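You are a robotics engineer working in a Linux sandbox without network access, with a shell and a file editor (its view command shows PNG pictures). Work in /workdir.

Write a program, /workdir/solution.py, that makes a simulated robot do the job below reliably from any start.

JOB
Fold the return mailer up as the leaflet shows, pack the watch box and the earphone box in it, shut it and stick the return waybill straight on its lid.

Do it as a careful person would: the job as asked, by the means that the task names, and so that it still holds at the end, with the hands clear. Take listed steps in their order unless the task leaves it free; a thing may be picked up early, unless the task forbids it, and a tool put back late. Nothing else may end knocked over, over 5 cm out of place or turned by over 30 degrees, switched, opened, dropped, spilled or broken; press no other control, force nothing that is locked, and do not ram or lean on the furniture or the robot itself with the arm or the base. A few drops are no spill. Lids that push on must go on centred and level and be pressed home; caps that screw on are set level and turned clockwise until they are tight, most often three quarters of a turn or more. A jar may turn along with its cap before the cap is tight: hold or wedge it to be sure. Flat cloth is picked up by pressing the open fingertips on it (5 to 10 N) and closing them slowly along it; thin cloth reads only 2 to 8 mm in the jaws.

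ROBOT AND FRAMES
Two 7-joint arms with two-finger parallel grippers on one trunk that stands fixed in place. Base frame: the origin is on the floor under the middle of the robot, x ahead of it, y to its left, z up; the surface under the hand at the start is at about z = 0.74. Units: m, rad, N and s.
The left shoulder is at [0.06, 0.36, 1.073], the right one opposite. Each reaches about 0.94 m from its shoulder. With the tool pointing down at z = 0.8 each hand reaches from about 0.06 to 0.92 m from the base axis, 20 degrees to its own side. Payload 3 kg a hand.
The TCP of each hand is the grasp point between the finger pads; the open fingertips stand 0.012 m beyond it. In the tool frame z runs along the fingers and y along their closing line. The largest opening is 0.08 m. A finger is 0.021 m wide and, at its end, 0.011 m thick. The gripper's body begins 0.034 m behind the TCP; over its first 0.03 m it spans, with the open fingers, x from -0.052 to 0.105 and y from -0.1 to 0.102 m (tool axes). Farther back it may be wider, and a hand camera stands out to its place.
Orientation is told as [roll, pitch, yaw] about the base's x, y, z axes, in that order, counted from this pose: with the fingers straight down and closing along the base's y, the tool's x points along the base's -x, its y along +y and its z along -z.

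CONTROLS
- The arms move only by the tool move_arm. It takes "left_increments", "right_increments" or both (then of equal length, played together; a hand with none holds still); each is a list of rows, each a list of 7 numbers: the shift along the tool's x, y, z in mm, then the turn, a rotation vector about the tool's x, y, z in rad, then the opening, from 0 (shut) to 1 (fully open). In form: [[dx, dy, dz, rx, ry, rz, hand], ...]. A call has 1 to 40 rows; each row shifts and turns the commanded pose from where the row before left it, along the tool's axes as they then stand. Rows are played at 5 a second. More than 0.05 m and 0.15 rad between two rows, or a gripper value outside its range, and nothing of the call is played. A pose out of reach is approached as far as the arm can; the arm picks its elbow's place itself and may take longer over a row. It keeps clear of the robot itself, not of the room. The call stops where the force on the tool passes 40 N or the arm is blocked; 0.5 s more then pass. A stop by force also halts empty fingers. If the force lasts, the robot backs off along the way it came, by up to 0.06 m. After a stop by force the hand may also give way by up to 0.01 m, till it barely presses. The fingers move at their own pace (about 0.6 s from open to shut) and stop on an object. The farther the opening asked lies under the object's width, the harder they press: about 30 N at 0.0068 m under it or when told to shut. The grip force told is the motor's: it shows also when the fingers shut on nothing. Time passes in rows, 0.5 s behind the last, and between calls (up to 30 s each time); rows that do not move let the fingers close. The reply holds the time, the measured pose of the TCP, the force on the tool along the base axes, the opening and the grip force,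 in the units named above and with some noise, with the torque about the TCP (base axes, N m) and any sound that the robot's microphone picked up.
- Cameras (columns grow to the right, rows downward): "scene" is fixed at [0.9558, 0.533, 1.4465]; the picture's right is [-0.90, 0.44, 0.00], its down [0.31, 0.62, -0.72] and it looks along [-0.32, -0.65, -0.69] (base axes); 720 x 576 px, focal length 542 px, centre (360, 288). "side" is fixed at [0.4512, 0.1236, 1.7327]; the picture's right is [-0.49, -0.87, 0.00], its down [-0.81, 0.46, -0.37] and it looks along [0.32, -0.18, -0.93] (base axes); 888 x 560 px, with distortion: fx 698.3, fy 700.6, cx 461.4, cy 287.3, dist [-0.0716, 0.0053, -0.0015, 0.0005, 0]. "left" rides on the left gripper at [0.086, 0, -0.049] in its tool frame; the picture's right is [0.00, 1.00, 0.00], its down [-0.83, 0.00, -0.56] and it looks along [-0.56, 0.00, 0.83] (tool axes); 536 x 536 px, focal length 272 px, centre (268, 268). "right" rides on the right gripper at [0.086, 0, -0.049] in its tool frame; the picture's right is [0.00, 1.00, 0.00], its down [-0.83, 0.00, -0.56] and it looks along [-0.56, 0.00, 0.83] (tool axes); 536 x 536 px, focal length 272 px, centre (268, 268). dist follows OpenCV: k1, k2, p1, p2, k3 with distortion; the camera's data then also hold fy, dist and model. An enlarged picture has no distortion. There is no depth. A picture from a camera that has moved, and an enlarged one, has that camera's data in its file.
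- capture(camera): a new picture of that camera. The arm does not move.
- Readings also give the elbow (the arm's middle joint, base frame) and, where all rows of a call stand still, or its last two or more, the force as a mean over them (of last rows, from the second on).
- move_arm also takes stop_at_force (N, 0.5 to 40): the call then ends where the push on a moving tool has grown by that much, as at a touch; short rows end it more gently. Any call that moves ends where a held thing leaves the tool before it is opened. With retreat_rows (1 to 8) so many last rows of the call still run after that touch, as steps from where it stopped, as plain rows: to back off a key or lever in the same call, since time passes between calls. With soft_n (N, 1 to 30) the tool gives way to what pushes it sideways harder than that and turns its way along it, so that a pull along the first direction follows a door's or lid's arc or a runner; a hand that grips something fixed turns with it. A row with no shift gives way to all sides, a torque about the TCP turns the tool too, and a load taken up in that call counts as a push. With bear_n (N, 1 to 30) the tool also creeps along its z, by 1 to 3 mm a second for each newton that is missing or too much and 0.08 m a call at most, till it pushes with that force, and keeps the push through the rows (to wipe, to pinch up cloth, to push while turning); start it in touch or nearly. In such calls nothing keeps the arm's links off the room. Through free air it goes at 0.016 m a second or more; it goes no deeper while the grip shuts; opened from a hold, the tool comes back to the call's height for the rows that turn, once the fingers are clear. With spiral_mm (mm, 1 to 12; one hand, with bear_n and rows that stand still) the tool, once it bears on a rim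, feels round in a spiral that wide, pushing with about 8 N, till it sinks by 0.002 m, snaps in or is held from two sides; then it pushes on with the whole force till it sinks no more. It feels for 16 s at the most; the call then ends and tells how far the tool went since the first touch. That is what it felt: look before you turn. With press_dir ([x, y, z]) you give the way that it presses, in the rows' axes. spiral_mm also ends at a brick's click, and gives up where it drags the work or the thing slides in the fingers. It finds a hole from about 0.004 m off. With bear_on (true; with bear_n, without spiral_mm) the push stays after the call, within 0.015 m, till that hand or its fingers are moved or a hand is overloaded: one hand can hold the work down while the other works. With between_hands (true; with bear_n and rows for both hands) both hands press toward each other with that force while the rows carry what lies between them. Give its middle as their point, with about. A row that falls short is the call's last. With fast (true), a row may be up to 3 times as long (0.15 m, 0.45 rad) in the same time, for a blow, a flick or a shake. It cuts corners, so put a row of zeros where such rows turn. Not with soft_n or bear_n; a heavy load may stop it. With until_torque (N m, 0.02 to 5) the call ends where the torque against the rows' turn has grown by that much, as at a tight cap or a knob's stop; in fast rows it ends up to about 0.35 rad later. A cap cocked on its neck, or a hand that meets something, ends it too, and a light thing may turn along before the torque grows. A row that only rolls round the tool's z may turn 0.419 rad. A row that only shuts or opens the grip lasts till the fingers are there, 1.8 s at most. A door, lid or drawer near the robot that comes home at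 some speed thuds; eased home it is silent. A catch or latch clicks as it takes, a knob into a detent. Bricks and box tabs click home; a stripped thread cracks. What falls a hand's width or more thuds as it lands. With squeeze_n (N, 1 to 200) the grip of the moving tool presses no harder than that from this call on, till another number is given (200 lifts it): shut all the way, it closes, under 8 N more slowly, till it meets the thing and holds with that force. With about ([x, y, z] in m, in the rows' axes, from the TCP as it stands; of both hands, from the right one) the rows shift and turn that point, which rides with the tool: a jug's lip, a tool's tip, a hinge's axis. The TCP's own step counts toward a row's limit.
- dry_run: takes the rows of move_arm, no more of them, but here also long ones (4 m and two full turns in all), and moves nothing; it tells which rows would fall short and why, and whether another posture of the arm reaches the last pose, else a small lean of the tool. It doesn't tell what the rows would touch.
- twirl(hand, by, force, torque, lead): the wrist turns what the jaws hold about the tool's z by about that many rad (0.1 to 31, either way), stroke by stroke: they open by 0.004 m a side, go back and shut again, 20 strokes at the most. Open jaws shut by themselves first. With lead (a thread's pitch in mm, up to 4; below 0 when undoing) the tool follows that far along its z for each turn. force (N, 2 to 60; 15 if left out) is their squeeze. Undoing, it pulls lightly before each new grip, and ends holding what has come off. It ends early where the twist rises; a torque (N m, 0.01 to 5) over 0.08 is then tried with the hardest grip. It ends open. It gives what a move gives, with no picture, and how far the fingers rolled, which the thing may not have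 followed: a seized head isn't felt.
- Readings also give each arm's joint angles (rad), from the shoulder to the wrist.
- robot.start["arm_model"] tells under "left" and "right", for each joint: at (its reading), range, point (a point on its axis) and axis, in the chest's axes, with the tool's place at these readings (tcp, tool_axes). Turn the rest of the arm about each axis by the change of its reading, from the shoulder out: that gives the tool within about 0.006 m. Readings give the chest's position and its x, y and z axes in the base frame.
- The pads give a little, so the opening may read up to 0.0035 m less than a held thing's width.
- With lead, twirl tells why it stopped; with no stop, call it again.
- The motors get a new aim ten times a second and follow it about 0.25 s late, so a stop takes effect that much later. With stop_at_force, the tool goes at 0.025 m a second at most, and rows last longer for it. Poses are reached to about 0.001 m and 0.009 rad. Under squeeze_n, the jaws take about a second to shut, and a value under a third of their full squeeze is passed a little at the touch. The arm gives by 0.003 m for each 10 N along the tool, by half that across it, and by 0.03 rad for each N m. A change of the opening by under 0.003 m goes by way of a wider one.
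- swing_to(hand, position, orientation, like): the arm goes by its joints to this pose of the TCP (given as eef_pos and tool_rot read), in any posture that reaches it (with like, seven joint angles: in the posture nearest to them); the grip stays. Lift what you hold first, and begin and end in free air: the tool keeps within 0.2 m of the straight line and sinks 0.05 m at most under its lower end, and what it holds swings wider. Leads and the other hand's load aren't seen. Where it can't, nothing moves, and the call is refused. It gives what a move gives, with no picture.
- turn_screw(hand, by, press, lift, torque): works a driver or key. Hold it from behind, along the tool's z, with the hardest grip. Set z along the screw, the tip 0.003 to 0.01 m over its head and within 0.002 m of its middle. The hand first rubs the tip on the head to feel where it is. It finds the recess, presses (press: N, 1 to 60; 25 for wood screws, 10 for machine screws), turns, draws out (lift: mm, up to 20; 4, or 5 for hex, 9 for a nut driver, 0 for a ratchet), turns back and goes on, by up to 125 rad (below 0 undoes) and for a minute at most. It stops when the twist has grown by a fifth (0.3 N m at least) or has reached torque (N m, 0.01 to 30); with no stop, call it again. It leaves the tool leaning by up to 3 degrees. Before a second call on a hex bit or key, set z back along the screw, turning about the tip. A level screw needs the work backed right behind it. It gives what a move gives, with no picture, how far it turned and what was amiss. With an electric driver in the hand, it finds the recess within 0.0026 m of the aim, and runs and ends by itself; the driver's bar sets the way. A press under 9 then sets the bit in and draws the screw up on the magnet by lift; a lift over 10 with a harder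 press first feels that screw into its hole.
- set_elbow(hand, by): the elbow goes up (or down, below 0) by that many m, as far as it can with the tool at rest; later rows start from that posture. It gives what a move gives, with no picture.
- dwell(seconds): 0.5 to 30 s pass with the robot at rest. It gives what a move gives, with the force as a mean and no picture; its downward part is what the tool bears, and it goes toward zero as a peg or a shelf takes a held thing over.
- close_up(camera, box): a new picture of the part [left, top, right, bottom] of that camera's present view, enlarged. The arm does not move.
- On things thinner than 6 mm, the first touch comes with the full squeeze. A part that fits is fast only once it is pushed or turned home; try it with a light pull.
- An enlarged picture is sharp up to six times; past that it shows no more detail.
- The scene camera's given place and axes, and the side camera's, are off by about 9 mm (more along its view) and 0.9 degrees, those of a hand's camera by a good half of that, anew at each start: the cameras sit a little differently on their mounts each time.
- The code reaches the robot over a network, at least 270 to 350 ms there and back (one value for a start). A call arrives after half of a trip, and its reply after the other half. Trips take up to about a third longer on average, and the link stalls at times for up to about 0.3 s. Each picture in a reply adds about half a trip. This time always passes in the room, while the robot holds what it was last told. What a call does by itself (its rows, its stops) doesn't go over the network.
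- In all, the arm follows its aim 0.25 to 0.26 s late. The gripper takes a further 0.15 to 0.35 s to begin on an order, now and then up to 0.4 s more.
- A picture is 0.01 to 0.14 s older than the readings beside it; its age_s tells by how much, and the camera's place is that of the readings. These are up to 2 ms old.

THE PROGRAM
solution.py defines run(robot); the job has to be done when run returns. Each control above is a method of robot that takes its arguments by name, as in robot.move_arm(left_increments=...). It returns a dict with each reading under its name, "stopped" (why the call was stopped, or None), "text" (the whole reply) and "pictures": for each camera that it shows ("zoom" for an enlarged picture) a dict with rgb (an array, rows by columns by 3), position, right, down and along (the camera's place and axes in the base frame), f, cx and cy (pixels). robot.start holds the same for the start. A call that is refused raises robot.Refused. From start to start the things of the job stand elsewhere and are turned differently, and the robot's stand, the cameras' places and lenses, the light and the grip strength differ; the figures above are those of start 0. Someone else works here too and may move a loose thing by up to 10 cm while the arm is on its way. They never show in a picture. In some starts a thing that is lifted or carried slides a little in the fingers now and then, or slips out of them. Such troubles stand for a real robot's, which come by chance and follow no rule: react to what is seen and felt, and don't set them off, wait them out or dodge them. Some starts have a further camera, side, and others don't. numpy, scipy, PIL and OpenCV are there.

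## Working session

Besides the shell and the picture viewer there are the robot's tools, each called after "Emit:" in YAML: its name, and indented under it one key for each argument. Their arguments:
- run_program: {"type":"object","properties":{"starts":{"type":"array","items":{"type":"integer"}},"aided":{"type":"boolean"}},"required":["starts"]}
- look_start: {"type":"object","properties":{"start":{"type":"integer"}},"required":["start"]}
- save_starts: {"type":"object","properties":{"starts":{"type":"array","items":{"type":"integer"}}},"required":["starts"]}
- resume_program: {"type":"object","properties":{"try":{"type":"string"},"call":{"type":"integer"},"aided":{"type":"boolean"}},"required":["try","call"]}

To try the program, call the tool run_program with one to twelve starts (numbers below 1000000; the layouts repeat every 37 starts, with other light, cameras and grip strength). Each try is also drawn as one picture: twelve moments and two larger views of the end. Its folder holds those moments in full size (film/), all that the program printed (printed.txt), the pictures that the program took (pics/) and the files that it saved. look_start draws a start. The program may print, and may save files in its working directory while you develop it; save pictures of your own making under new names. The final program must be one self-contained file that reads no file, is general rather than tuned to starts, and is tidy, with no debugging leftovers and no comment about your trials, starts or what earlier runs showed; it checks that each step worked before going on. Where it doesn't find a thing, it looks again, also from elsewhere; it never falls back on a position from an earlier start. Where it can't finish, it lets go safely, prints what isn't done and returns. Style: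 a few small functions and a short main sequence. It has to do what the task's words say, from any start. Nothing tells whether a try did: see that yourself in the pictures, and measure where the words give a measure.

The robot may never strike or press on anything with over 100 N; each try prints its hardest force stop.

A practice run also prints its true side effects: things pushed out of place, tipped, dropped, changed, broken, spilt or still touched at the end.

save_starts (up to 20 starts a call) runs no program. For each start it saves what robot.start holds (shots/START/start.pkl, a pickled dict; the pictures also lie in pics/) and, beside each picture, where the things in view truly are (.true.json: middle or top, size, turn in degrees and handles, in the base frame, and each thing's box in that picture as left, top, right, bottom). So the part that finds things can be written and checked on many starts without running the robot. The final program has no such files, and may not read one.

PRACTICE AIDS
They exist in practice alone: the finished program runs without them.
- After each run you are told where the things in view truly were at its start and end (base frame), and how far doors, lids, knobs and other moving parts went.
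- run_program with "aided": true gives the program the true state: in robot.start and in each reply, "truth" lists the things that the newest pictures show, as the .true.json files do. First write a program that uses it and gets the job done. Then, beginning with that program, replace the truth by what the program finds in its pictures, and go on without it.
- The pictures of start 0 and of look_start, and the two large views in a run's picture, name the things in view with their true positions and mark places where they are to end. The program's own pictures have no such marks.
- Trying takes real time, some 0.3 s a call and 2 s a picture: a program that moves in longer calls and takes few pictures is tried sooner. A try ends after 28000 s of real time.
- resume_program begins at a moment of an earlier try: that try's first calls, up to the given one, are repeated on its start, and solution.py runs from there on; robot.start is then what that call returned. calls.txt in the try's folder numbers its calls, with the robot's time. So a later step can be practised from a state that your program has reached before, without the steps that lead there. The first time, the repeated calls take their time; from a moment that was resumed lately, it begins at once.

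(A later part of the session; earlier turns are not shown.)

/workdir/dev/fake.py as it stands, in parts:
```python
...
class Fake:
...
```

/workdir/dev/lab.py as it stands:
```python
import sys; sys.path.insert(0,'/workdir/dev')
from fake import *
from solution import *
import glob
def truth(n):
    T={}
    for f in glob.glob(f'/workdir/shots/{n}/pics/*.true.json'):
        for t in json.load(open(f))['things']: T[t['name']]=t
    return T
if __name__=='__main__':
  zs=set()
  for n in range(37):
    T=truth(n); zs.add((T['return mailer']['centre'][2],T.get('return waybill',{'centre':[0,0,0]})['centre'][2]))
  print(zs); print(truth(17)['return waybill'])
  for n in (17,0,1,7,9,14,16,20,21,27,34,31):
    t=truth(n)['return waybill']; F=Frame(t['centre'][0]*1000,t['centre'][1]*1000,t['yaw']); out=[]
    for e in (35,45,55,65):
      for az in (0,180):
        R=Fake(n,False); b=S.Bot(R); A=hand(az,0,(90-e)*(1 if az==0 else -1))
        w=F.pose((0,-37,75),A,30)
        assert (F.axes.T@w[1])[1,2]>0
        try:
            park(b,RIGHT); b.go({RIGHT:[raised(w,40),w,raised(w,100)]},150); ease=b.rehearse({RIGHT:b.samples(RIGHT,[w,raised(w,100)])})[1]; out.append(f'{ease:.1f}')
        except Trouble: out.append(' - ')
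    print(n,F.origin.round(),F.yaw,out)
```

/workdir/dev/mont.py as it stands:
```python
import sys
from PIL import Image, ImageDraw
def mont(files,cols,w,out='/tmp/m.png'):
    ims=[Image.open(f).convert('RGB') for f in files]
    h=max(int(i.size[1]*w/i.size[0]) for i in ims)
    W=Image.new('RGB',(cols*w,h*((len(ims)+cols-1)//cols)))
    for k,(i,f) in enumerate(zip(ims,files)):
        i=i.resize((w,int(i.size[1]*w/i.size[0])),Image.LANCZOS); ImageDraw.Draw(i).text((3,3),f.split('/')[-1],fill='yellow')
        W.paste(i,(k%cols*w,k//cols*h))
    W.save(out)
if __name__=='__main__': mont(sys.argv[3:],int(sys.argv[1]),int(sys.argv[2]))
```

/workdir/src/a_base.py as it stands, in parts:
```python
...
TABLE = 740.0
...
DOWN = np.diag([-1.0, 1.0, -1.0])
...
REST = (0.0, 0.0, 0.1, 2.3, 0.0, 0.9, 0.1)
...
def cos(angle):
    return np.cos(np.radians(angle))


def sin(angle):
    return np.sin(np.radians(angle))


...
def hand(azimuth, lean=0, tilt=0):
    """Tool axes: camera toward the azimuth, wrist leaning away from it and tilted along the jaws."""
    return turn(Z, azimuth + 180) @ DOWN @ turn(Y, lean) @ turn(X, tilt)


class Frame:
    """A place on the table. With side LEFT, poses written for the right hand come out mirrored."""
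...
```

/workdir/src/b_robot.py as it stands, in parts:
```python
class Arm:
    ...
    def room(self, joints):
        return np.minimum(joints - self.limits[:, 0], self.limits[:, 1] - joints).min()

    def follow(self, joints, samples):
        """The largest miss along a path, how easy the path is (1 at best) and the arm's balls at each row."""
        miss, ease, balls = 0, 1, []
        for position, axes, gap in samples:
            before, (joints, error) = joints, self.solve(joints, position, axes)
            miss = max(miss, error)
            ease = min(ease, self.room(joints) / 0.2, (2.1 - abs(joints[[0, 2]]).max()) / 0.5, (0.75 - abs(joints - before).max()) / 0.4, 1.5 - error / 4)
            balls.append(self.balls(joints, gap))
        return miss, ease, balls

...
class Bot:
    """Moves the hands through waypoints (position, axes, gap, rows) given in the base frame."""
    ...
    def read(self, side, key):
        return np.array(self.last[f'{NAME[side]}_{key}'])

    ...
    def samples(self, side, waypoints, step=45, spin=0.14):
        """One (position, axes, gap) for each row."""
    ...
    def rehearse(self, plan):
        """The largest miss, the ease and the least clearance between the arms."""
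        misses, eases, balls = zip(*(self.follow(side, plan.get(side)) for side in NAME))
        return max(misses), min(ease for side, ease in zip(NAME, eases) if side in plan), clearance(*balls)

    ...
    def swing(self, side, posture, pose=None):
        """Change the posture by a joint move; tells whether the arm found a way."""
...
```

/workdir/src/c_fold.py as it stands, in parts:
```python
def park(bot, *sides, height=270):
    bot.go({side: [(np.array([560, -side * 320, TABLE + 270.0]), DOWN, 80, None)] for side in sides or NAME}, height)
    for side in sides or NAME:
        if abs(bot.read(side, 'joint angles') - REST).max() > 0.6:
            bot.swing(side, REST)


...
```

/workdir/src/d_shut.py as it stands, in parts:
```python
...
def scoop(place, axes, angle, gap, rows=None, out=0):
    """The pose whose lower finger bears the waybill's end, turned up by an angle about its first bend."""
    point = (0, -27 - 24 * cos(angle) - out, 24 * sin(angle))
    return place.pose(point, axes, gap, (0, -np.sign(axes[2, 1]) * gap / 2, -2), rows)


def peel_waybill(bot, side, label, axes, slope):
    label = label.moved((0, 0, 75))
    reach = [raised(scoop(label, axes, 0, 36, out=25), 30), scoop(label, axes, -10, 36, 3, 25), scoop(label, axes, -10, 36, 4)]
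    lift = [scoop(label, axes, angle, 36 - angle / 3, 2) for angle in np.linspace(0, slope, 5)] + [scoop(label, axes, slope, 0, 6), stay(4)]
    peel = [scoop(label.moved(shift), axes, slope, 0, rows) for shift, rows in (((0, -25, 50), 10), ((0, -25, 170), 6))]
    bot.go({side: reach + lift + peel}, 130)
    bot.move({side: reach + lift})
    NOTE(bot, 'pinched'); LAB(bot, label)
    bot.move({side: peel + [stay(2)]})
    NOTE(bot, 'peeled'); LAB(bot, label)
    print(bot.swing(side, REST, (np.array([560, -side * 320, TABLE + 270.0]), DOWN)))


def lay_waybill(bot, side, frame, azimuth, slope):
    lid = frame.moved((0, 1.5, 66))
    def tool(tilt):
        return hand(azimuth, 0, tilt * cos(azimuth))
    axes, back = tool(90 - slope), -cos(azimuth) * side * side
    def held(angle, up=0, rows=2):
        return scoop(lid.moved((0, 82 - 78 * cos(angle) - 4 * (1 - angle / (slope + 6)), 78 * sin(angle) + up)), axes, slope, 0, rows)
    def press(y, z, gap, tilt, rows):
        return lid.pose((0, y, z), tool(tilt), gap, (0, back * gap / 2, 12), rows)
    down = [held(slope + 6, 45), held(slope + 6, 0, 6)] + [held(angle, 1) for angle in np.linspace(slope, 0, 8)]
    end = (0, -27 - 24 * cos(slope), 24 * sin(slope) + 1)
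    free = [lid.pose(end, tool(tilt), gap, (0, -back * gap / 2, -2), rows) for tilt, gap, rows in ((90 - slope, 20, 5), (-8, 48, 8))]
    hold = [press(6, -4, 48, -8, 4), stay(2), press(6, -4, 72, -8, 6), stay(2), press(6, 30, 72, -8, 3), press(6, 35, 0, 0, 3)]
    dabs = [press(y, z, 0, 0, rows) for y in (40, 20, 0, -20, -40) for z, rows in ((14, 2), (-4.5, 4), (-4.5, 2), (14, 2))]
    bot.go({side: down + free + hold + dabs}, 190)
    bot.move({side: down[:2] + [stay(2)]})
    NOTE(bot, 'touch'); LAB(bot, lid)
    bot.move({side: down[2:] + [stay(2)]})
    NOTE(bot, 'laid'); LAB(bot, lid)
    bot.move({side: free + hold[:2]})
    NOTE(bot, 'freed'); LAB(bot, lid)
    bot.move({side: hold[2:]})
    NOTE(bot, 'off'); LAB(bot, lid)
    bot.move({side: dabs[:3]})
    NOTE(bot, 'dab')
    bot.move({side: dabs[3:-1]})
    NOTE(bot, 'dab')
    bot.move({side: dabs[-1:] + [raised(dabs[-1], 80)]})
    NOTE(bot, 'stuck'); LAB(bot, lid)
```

Emit:
resume_program:
  try: "051_start17"
  call: 135
  aided: true

```text
start 17: the program ran to its end; ended at 631 s after 46 calls; force stops 0; side effects: return bill is still touched; picture: runs/053_start17/film.png
truly, at the start (base frame, m): return mailer middle [0.496, -0.049, 0.741], turned -85.0 degrees; watch box middle [0.57, 0.255, 0.749], turned -16.0 degrees; return mailer inside top [0.5, -0.049, 0.743], turned -85.0 degrees; earphone box middle [0.752, 0.164, 0.749], turned -120.0 degrees; return waybill middle [0.515, -0.358, 0.815], turned -88.0 degrees; return mailer left back ear middle [0.576, 0.086, 0.741], turned to 0.0 degrees (shut 90.0, open 0.0); return mailer left lid wing middle [0.67, 0.083, 0.741], turned to 0.0 degrees (shut 90.0, open 0.0); return mailer left inner wall middle [0.477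, 0.154, 0.741], turned to 0.0 degrees (shut 90.0, open 0.0); return mailer left wall top middle [0.48, 0.12, 0.741], turned to 0.0 degrees (shut 90.0, open 0.0); return mailer left outer wall middle [0.484, 0.086, 0.741], turned to 0.0 degrees (shut 90.0, open 0.0); label feeder middle [0.547, -0.357, 0.777], turned -88.0 degrees; return mailer right inner wall middle [0.514, -0.252, 0.741], turned to 0.0 degrees (shut 90.0, open 0.0); return mailer right wall top middle [0.511, -0.218, 0.741], turned to 0.0 degrees (shut 90.0, open 0.0); return mailer lid middle [0.68, -0.032, 0.741], turned to -0.0 degrees (shut 90.0, open 0.0); return mailer right outer wall middle [0.508, -0.183, 0.741], turned to 0.0 degrees (shut 90.0, open 0.0); return mailer back wall middle [0.589, -0.04, 0.741], turned to -0.0 degrees (shut 90.0, open 0.0)
truly, at the end (base frame, m): return mailer middle [0.506, -0.066, 0.742], turned -89.0 degrees; watch box middle [0.506, -0.064, 0.77], turned -87.0 degrees; return mailer inside top [0.51, -0.066, 0.743], turned -89.0 degrees; earphone box middle [0.513, -0.066, 0.752], turned -180.0 degrees; return waybill middle [0.509, -0.069, 0.817], turned -89.0 degrees; return mailer lid middle [0.506, -0.066, 0.802], turned to 91.1 degrees (shut 90.0, open 0.0); return mailer tuck flap middle [0.447, -0.068, 0.772], turned to 88.4 degrees (shut 90.0, open 0.0); return mailer front wall middle [0.442, -0.068, 0.773], turned to 85.5 degrees (shut 90.0, open 0.0); return mailer right lid wing middle [0.508, -0.154, 0.779], turned to 100.1 degrees (shut 90.0, open 0.0); return mailer left lid wing middle [0.505, 0.021, 0.779], turned to 100.7 degrees (shut 90.0, open 0.0); return mailer right wall top middle [0.508, -0.167, 0.805], turned to 80.5 degrees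 (shut 90.0, open 0.0); return mailer left wall top middle [0.504, 0.034, 0.805], turned to 81.2 degrees (shut 90.0, open 0.0); return mailer back wall middle [0.567, -0.065, 0.773], turned to 91.2 degrees (shut 90.0, open 0.0); return mailer right front ear middle [0.471, -0.167, 0.774], turned to 89.5 degrees (shut 90.0, open 0.0); return mailer left front ear middle [0.468, 0.033, 0.774], turned to 89.5 degrees (shut 90.0, open 0.0); return mailer right inner wall middle [0.508, -0.163, 0.775], turned to 98.7 degrees (shut 90.0, open 0.0)
truly, parts that move: return mailer left back ear turns from 90 (shut) to 0 (open) degrees: 0 at the start, 0 to 89.5 on the way, 89.5 at the end; return mailer left lid wing turns from 90 (shut) to 0 (open) degrees: 0 at the start, -0.7 to 172 on the way, 100.7 at the end; return mailer left inner wall turns from 90 (shut) to 0 (open) degrees: 0 at the start, 0 to 98.1 on the way, 98.1 at the end; return mailer left wall top turns from 90 (shut) to 0 (open) degrees: 0 at the start, 0 to 81.3 on the way, 81.2 at the end; return mailer left outer wall turns from 90 (shut) to 0 (open) degrees: 0 at the start, 0 to 89.6 on the way, 89.6 at the end; return mailer right inner wall turns from 90 (shut) to 0 (open) degrees: 0 at the start, 0 to 98.9 on the way, 98.7 at the end; return mailer right wall top turns from 90 (shut) to 0 (open) degrees: 0 at the start, 0 to 80.5 on the way, 80.5 at the end; return mailer lid turns from 90 (shut) to 0 (open) degrees: -0 at the start, -2.5 to 91.1 on the way, 91.1 at the end
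0 44.5 
567s led 55 | back=91 front=88 Lfrontear=90 Linner=98 Lwing=101 Lwalltop=81 lid=51 Rinner=99 Rwing=100 Rwalltop=80 tuckflap=114 | M [507. -69.   0.] -89.0 0  | FL [-0.  -0.3 -0.1] FR [-0.5 -0.8  3.3] w 80.0 44.1 
570s entered | back=91 front=88 Lfrontear=90 Linner=98 Lwing=101 Lwalltop=81 lid=68 Rinner=99 Rwing=100 Rwalltop=80 tuckflap=112 | M [509. -68.   0.] -89.0 0  | FL [-0.2 -0.2  0.1] FR [-1.5 -0.8  3.3] w 80.0 44.1 
574s 80 | back=91 front=86 Lfrontear=90 Linner=98 Lwing=101 Lwalltop=81 lid=79 Rinner=99 Rwing=100 Rwalltop=80 tuckflap=97 | M [507. -68.   0.] -89.0 0  | FL [-0.3 -0.   0. ] FR [1.6 1.1 2.4] w 80.0 79.8 
578s home | back=91 front=86 Lfrontear=90 Linner=98 Lwing=101 Lwalltop=81 lid=91 Rinner=99 Rwing=100 Rwalltop=80 tuckflap=88 | M [507. -68.   0.] -89.0 0  | FL [-0.   0.1  0.2] FR [-2.3 -1.5  6.8] w 80.0 79.0 
581s shut | front=86 Lfrontear=90 Linner=98 Lwing=101 Lwalltop=81 lid=91 Rinner=99 Rwing=100 Router=90 Rwalltop=80 tuckflap=88 | M [507. -68.   0.] -89.0 0  | FL [-0.3 -0.1 -0.4] FR [ 0.1  0.7 -1.5] w 80.0 79.8 
586s end | back=91 lid=91 Rbackear=90 Rinner=99 Rwing=100 Router=90 Rwalltop=80 | M [507. -68.   0.] -89.0 0  | FL [-0.5 -0.7 -0.3] FR [0.5 0.9 0. ] w 80.0 79.8 
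608s pinched | Rbackear=90 Rfrontear=90 Rinner=99 Router=90 Rwalltop=80 | M [507. -68.   0.] -89.0 0  | FL [-0.1  0.4  0.1] FR [12.3  1.4 16.3] w 80.0 0.6 
   label [ -0.3 -10.2  29. ] 0.0 58 tcp [ -0.1 -36.1  22.6]
613s peeled | Rbackear=90 Rfrontear=90 Rinner=99 Rwing=100 Router=90 Rwalltop=80 | M [507. -68.   0.] -89.0 0  | FL [ 0.1  0.1 -0.3] FR [-0.5 -0.2  0.1] w 80.0 0.6 
   label [  0.7 -41.2 148. ] 0.0 61 tcp [ -0.3 -64.4 186.8]
False
625s touch | back=91 front=86 Linner=98 Lwing=101 Louter=90 Lwalltop=81 lid=91 Rinner=99 Rwing=100 Rwalltop=80 tuckflap=88 | M [507. -68.   0.] -89.0 0  | FL [ 0.2  0.2 -0. ] FR [-0.2 -0.1 -0. ] w 80.0 0.4 
   label [ 0.5 25.5 48. ] 0.0 61 tcp [-1.   3.8 86.5]
630s laid | back=91 front=86 Lfrontear=90 Linner=98 Lwing=101 Lwalltop=81 lid=91 Rinner=99 Rwing=100 Rwalltop=80 tuckflap=88 | M [506. -66.   0.] -89.0 0  | FL [ 0.2 -0.1  0.1] FR [-0.1  0.2  0.2] w 80.0 0.4 
   label [ 1.   0.5 11. ] 0.0 3 tcp [ -0.4 -39.8  20.3]
TROUBLE the arms cannot make this move ['main:709', 'lay_waybill:637', 'wrapped:681', 'move:216']
630s  | back=91 front=86 Lfrontear=90 Linner=98 Lwing=101 Lwalltop=81 lid=91 Rinner=99 Rwing=100 Rwalltop=80 tuckflap=88 | M [506. -66.   0.] -89.0 0  | FL [ 0.2 -0.1  0.1] FR [-0.1  0.2  0.2] w 80.0 0.4
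```

```bash
cd /workdir; cut -c1-230 runs/053_start17/printed.txt | sed -n 8,30p; python3 dev/mont.py 4 450 runs/053_start17/pics/*zoom.png
```

```text
567s led 55 | back=91 front=88 Lfrontear=90 Linner=98 Lwing=101 Lwalltop=81 lid=51 Rinner=99 Rwing=100 Rwalltop=80 tuckflap=114 | M [507. -69.   0.] -89.0 0  | FL [-0.  -0.3 -0.1] FR [-0.5 -0.8  3.3] w 80.0 44.1 
570s entered | back=91 front=88 Lfrontear=90 Linner=98 Lwing=101 Lwalltop=81 lid=68 Rinner=99 Rwing=100 Rwalltop=80 tuckflap=112 | M [509. -68.   0.] -89.0 0  | FL [-0.2 -0.2  0.1] FR [-1.5 -0.8  3.3] w 80.0 44.1 
574s 80 | back=91 front=86 Lfrontear=90 Linner=98 Lwing=101 Lwalltop=81 lid=79 Rinner=99 Rwing=100 Rwalltop=80 tuckflap=97 | M [507. -68.   0.] -89.0 0  | FL [-0.3 -0.   0. ] FR [1.6 1.1 2.4] w 80.0 79.8 
578s home | back=91 front=86 Lfrontear=90 Linner=98 Lwing=101 Lwalltop=81 lid=91 Rinner=99 Rwing=100 Rwalltop=80 tuckflap=88 | M [507. -68.   0.] -89.0 0  | FL [-0.   0.1  0.2] FR [-2.3 -1.5  6.8] w 80.0 79.0 
581s shut | front=86 Lfrontear=90 Linner=98 Lwing=101 Lwalltop=81 lid=91 Rinner=99 Rwing=100 Router=90 Rwalltop=80 tuckflap=88 | M [507. -68.   0.] -89.0 0  | FL [-0.3 -0.1 -0.4] FR [ 0.1  0.7 -1.5] w 80.0 79.8 
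586s end | back=91 lid=91 Rbackear=90 Rinner=99 Rwing=100 Router=90 Rwalltop=80 | M [507. -68.   0.] -89.0 0  | FL [-0.5 -0.7 -0.3] FR [0.5 0.9 0. ] w 80.0 79.8 
608s pinched | Rbackear=90 Rfrontear=90 Rinner=99 Router=90 Rwalltop=80 | M [507. -68.   0.] -89.0 0  | FL [-0.1  0.4  0.1] FR [12.3  1.4 16.3] w 80.0 0.6 
   label [ -0.3 -10.2  29. ] 0.0 58 tcp [ -0.1 -36.1  22.6]
613s peeled | Rbackear=90 Rfrontear=90 Rinner=99 Rwing=100 Router=90 Rwalltop=80 | M [507. -68.   0.] -89.0 0  | FL [ 0.1  0.1 -0.3] FR [-0.5 -0.2  0.1] w 80.0 0.6 
   label [  0.7 -41.2 148. ] 0.0 61 tcp [ -0.3 -64.4 186.8]
False
625s touch | back=91 front=86 Linner=98 Lwing=101 Louter=90 Lwalltop=81 lid=91 Rinner=99 Rwing=100 Rwalltop=80 tuckflap=88 | M [507. -68.   0.] -89.0 0  | FL [ 0.2  0.2 -0. ] FR [-0.2 -0.1 -0. ] w 80.0 0.4 
   label [ 0.5 25.5 48. ] 0.0 61 tcp [-1.   3.8 86.5]
630s laid | back=91 front=86 Lfrontear=90 Linner=98 Lwing=101 Lwalltop=81 lid=91 Rinner=99 Rwing=100 Rwalltop=80 tuckflap=88 | M [506. -66.   0.] -89.0 0  | FL [ 0.2 -0.1  0.1] FR [-0.1  0.2  0.2] w 80.0 0.4 
   label [ 1.   0.5 11. ] 0.0 3 tcp [ -0.4 -39.8  20.3]
TROUBLE the arms cannot make this move ['main:709', 'lay_waybill:637', 'wrapped:681', 'move:216']
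630s  | back=91 front=86 Lfrontear=90 Linner=98 Lwing=101 Lwalltop=81 lid=91 Rinner=99 Rwing=100 Rwalltop=80 tuckflap=88 | M [506. -66.   0.] -89.0 0  | FL [ 0.2 -0.1  0.1] FR [-0.1  0.2  0.2] w 80.0 0.4 
```

View /tmp/m.png

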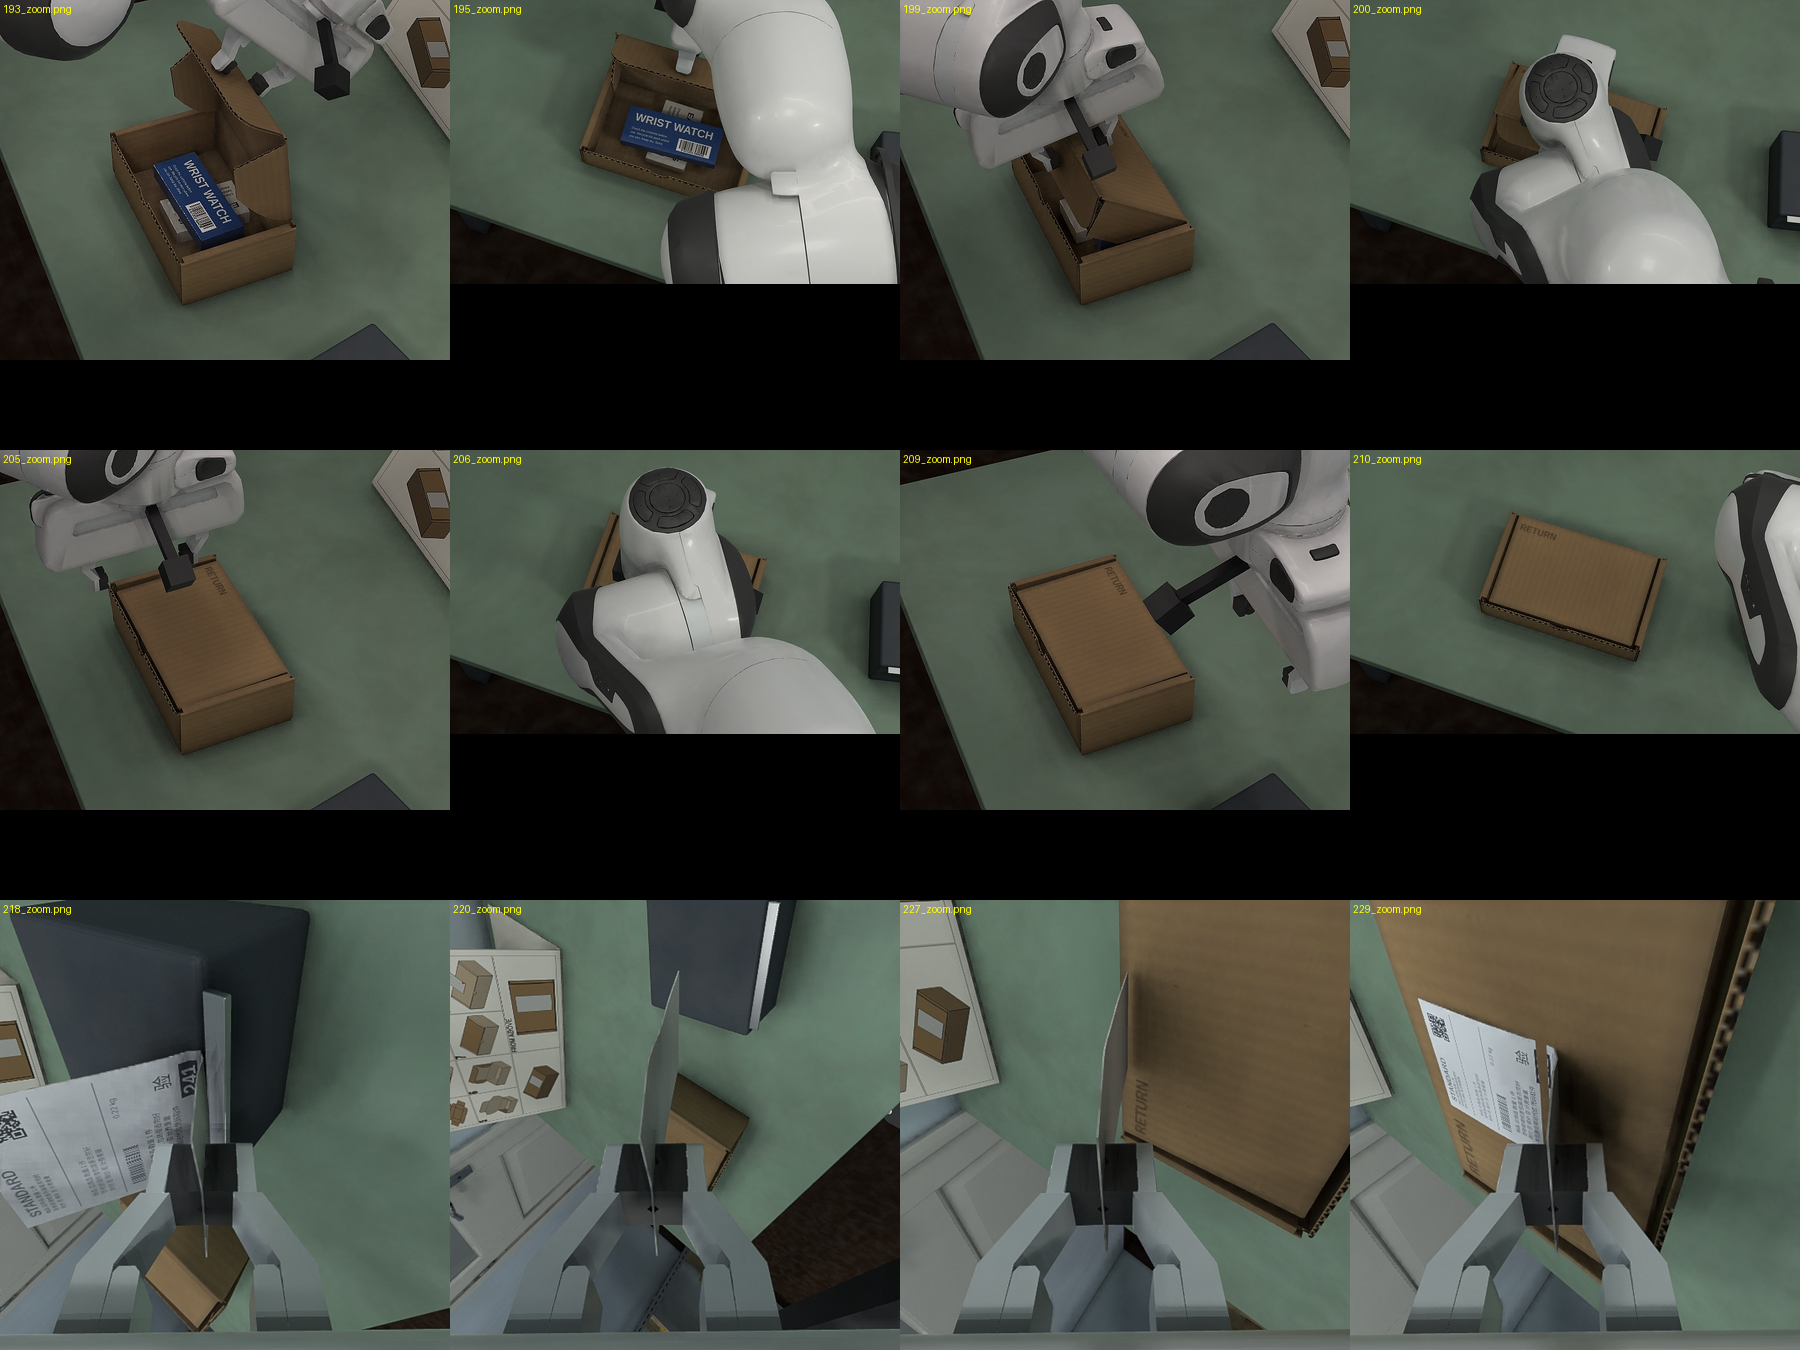

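```bash
cd /workdir; python3 - <<'E'
s=open('src/b_robot.py').read()
s=s.replace("ease = min(ease, self.room(joints) / 0.2, ","ease = min(ease, self.room(joints) / 0.2, (joints[5] - 0.05) / 0.3, ")
open('src/b_robot.py','w').write(s)
s=open('src/d_shut.py').read()
s=s.replace("point = (0, -27 - 24 * cos(angle) - out, 24 * sin(angle))","point = (0, -20 - 31 * cos(angle) - out, 31 * sin(angle))")
s=s.replace("""    print(bot.swing(side, REST, (np.array([560, -side * 320, TABLE + 270.0]), DOWN)))
""","")
s=s.replace("82 - 78 * cos(angle) - 4 * (1 - angle / (slope + 6)), 78 * sin(angle) + up","(75 - 4 * (1 - angle / (slope + 6))) - 71 * cos(angle), 71 * sin(angle) + up")
s=s.replace("end = (0, -27 - 24 * cos(slope), 24 * sin(slope) + 1)","end = (0, -20 - 31 * cos(slope), 31 * sin(slope) + 1)")
open('src/d_shut.py','w').write(s)
E
./mk; cat > /tmp/t.py <<'E'
import sys; sys.path.insert(0,'/workdir/dev')
from lab import *
from multiprocessing import Pool
def one(n):
    T=truth(n)
    if 'return waybill' not in T: return n,'-'
    t=T['return waybill']; F=Frame(t['centre'][0]*1000,t['centre'][1]*1000,t['yaw']); m=T['return mailer']['centre']; out=[]
    B=Frame(np.clip(m[0]*1000,470,550),m[1]*1000,-90)
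    for side,az,e in ((1,0,55),(1,180,55),(-1,0,55),(-1,180,55)):
        R=Fake(n,False); b=S.Bot(R); E=[]; mv=b.move
        def move(paths,*a,**k):
            E.append(b.rehearse({s:b.samples(s,p) for s,p in paths.items()})[1]); mv(paths,*a,**k)
        try:
            park(b); b.move=move; peel_waybill(b,side,F,hand(az,0,(90-e)*cos(az)),e); k=len(E); lay_waybill(b,side,B,az if side>0 else 180-az,e); park(b); out.append(f'{min(E[:k]):5.1f}/{min(E[k:]):4.1f} {R.t:3.0f}s')
        except Trouble: out.append('      -        ')
    return n,F.origin[:2].round(),F.yaw,out
for r in Pool(2).imap(one,range(37)): print(*r)
E
time python3 /tmp/t.py
```

```text
0 [ 744. -408.] -79.0 ['  0.3/-0.7  83s', '  1.0/-0.1  68s', '      -        ', '      -        ']
1 [ 514. -309.] -57.0 ['  0.2/ 0.6  79s', '  0.7/ 0.7  79s', '      -        ', '      -        ']
2 [ 398. -351.] -68.0 ['      -        ', '      -        ', '      -        ', '      -        ']
3 [ 629. -260.] -113.0 ['  0.8/ 1.0  57s', '  0.9/ 0.7  78s', '      -        ', '      -        ']
4 [ 476. -280.] -89.0 ['  0.2/ 0.2  81s', '  0.2/ 0.2  95s', '      -        ', '  1.0/ 0.7  73s']
5 [ 412. -412.] -96.0 ['      -        ', '      -        ', '      -        ', '      -        ']
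6 [ 509. -471.] -108.0 ['  0.4/ 0.5  96s', '  0.3/ 0.0 101s', '      -        ', '      -        ']
7 [ 432. -480.] -123.0 ['      -        ', '      -        ', '      -        ', '      -        ']
8 [ 499. -422.] -123.0 ['  0.6/ 0.6  64s', '  0.7/ 0.6  85s', '      -        ', '      -        ']
9 [ 674. -464.] -53.0 ['  0.4/-0.1  94s', '  1.0/-0.0  65s', '      -        ', '      -        ']
10 [ 458. -390.] -70.0 ['  0.0/-1.0  76s', '  0.0/-0.0  65s', '      -        ', '      -        ']
11 [ 482. -415.] -69.0 ['  0.1/ 0.3  79s', '  0.5/ 0.0  62s', '      -        ', '      -        ']
12 [ 504. -332.] -82.0 ['  0.3/ 0.5  80s', '  0.3/ 0.1  70s', '      -        ', '      -        ']
13 [ 444. -402.] -58.0 ['      -        ', '  0.2/ 0.1  65s', '      -        ', '      -        ']
14 [ 600. -396.] -108.0 ['  0.5/ 0.4  77s', '  0.5/ 0.4  86s', '      -        ', '      -        ']
15 [ 607. -296.] -107.0 ['  0.5/ 0.7  57s', '  0.5/ 0.6  78s', '      -        ', '      -        ']
16 [ 483. -330.] -97.0 ['  0.2/ 0.3  80s', '  0.2/ 0.3 106s', '      -        ', '      -        ']
17 [ 515. -358.] -88.0 ['  0.4/ 0.5  85s', '  0.4/ 0.1  70s', '      -        ', '      -        ']
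18 [ 681. -351.] -96.0 ['  0.6/ 0.6  67s', '  0.1/ 0.1  70s', '      -        ', '      -        ']
19 [ 627. -372.] -126.0 ['  0.9/ 1.0  56s', '  1.0/-0.0  82s', '      -        ', '      -        ']
20 [ 408. -291.] -75.0 ['      -        ', '      -        ', '      -        ', '  1.0/ 0.6  76s']
21 [ 709. -242.] -80.0 ['  0.5/ 0.7  68s', '  0.4/ 0.3  68s', '      -        ', '      -        ']
22 [ 628. -320.] -75.0 ['  0.3/-0.0  86s', '  0.4/ 0.2  73s', '      -        ', '      -        ']
23 [ 644. -446.] -69.0 ['  0.3/-0.6  76s', '  0.8/ 0.5  90s', '      -        ', '      -        ']
24 [ 579. -307.] -71.0 ['  0.3/ 0.1  83s', '  0.1/ 0.1  80s', '      -        ', '      -        ']
25 [ 624. -382.] -80.0 ['  0.4/ 0.4  88s', '  0.3/-0.5  65s', '      -        ', '      -        ']
26 [ 548. -521.] -77.0 ['  0.3/ 0.4  86s', '  0.9/ 0.2  66s', '      -        ', '      -        ']
27 [ 441. -419.] -56.0 ['  0.0/ 0.0  84s', '  0.4/ 0.2  65s', '      -        ', '      -        ']
28 [ 534. -350.] -92.0 ['  0.4/ 1.0  81s', '  0.1/ 0.1  86s', '      -        ', '      -        ']
29 [ 644. -450.] -70.0 ['  0.4/-0.4  89s', '  0.8/ 0.2  75s', '      -        ', '      -        ']
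30 [ 599. -420.] -66.0 ['  0.3/ 0.7  88s', '  0.8/ 0.4  84s', '      -        ', '      -        ']
31 [ 539. -493.] -99.0 ['  0.3/-0.4  73s', '  0.3/ 0.2  71s', '      -        ', '      -        ']
32 [ 502. -434.] -74.0 ['  0.2/ 0.5  91s', '  0.7/ 0.0  63s', '      -        ', '      -        ']
33 [ 580. -299.] -75.0 ['  0.3/ 0.3  86s', ' -0.2/ 0.0  77s', '      -        ', '      -        ']
34 [ 403. -361.] -100.0 ['      -        ', '      -        ', '      -        ', '      -        ']
35 [ 726. -466.] -113.0 ['  0.9/ 0.7  65s', '  0.1/ 0.1  66s', '      -        ', '      -        ']
36 [ 485. -436.] -104.0 ['  0.3/ 0.3  88s', '  0.0/ 0.0 104s', '      -        ', '      -        ']
real	7m25.236s
user	13m58.405s
sys	0m1.943s
```

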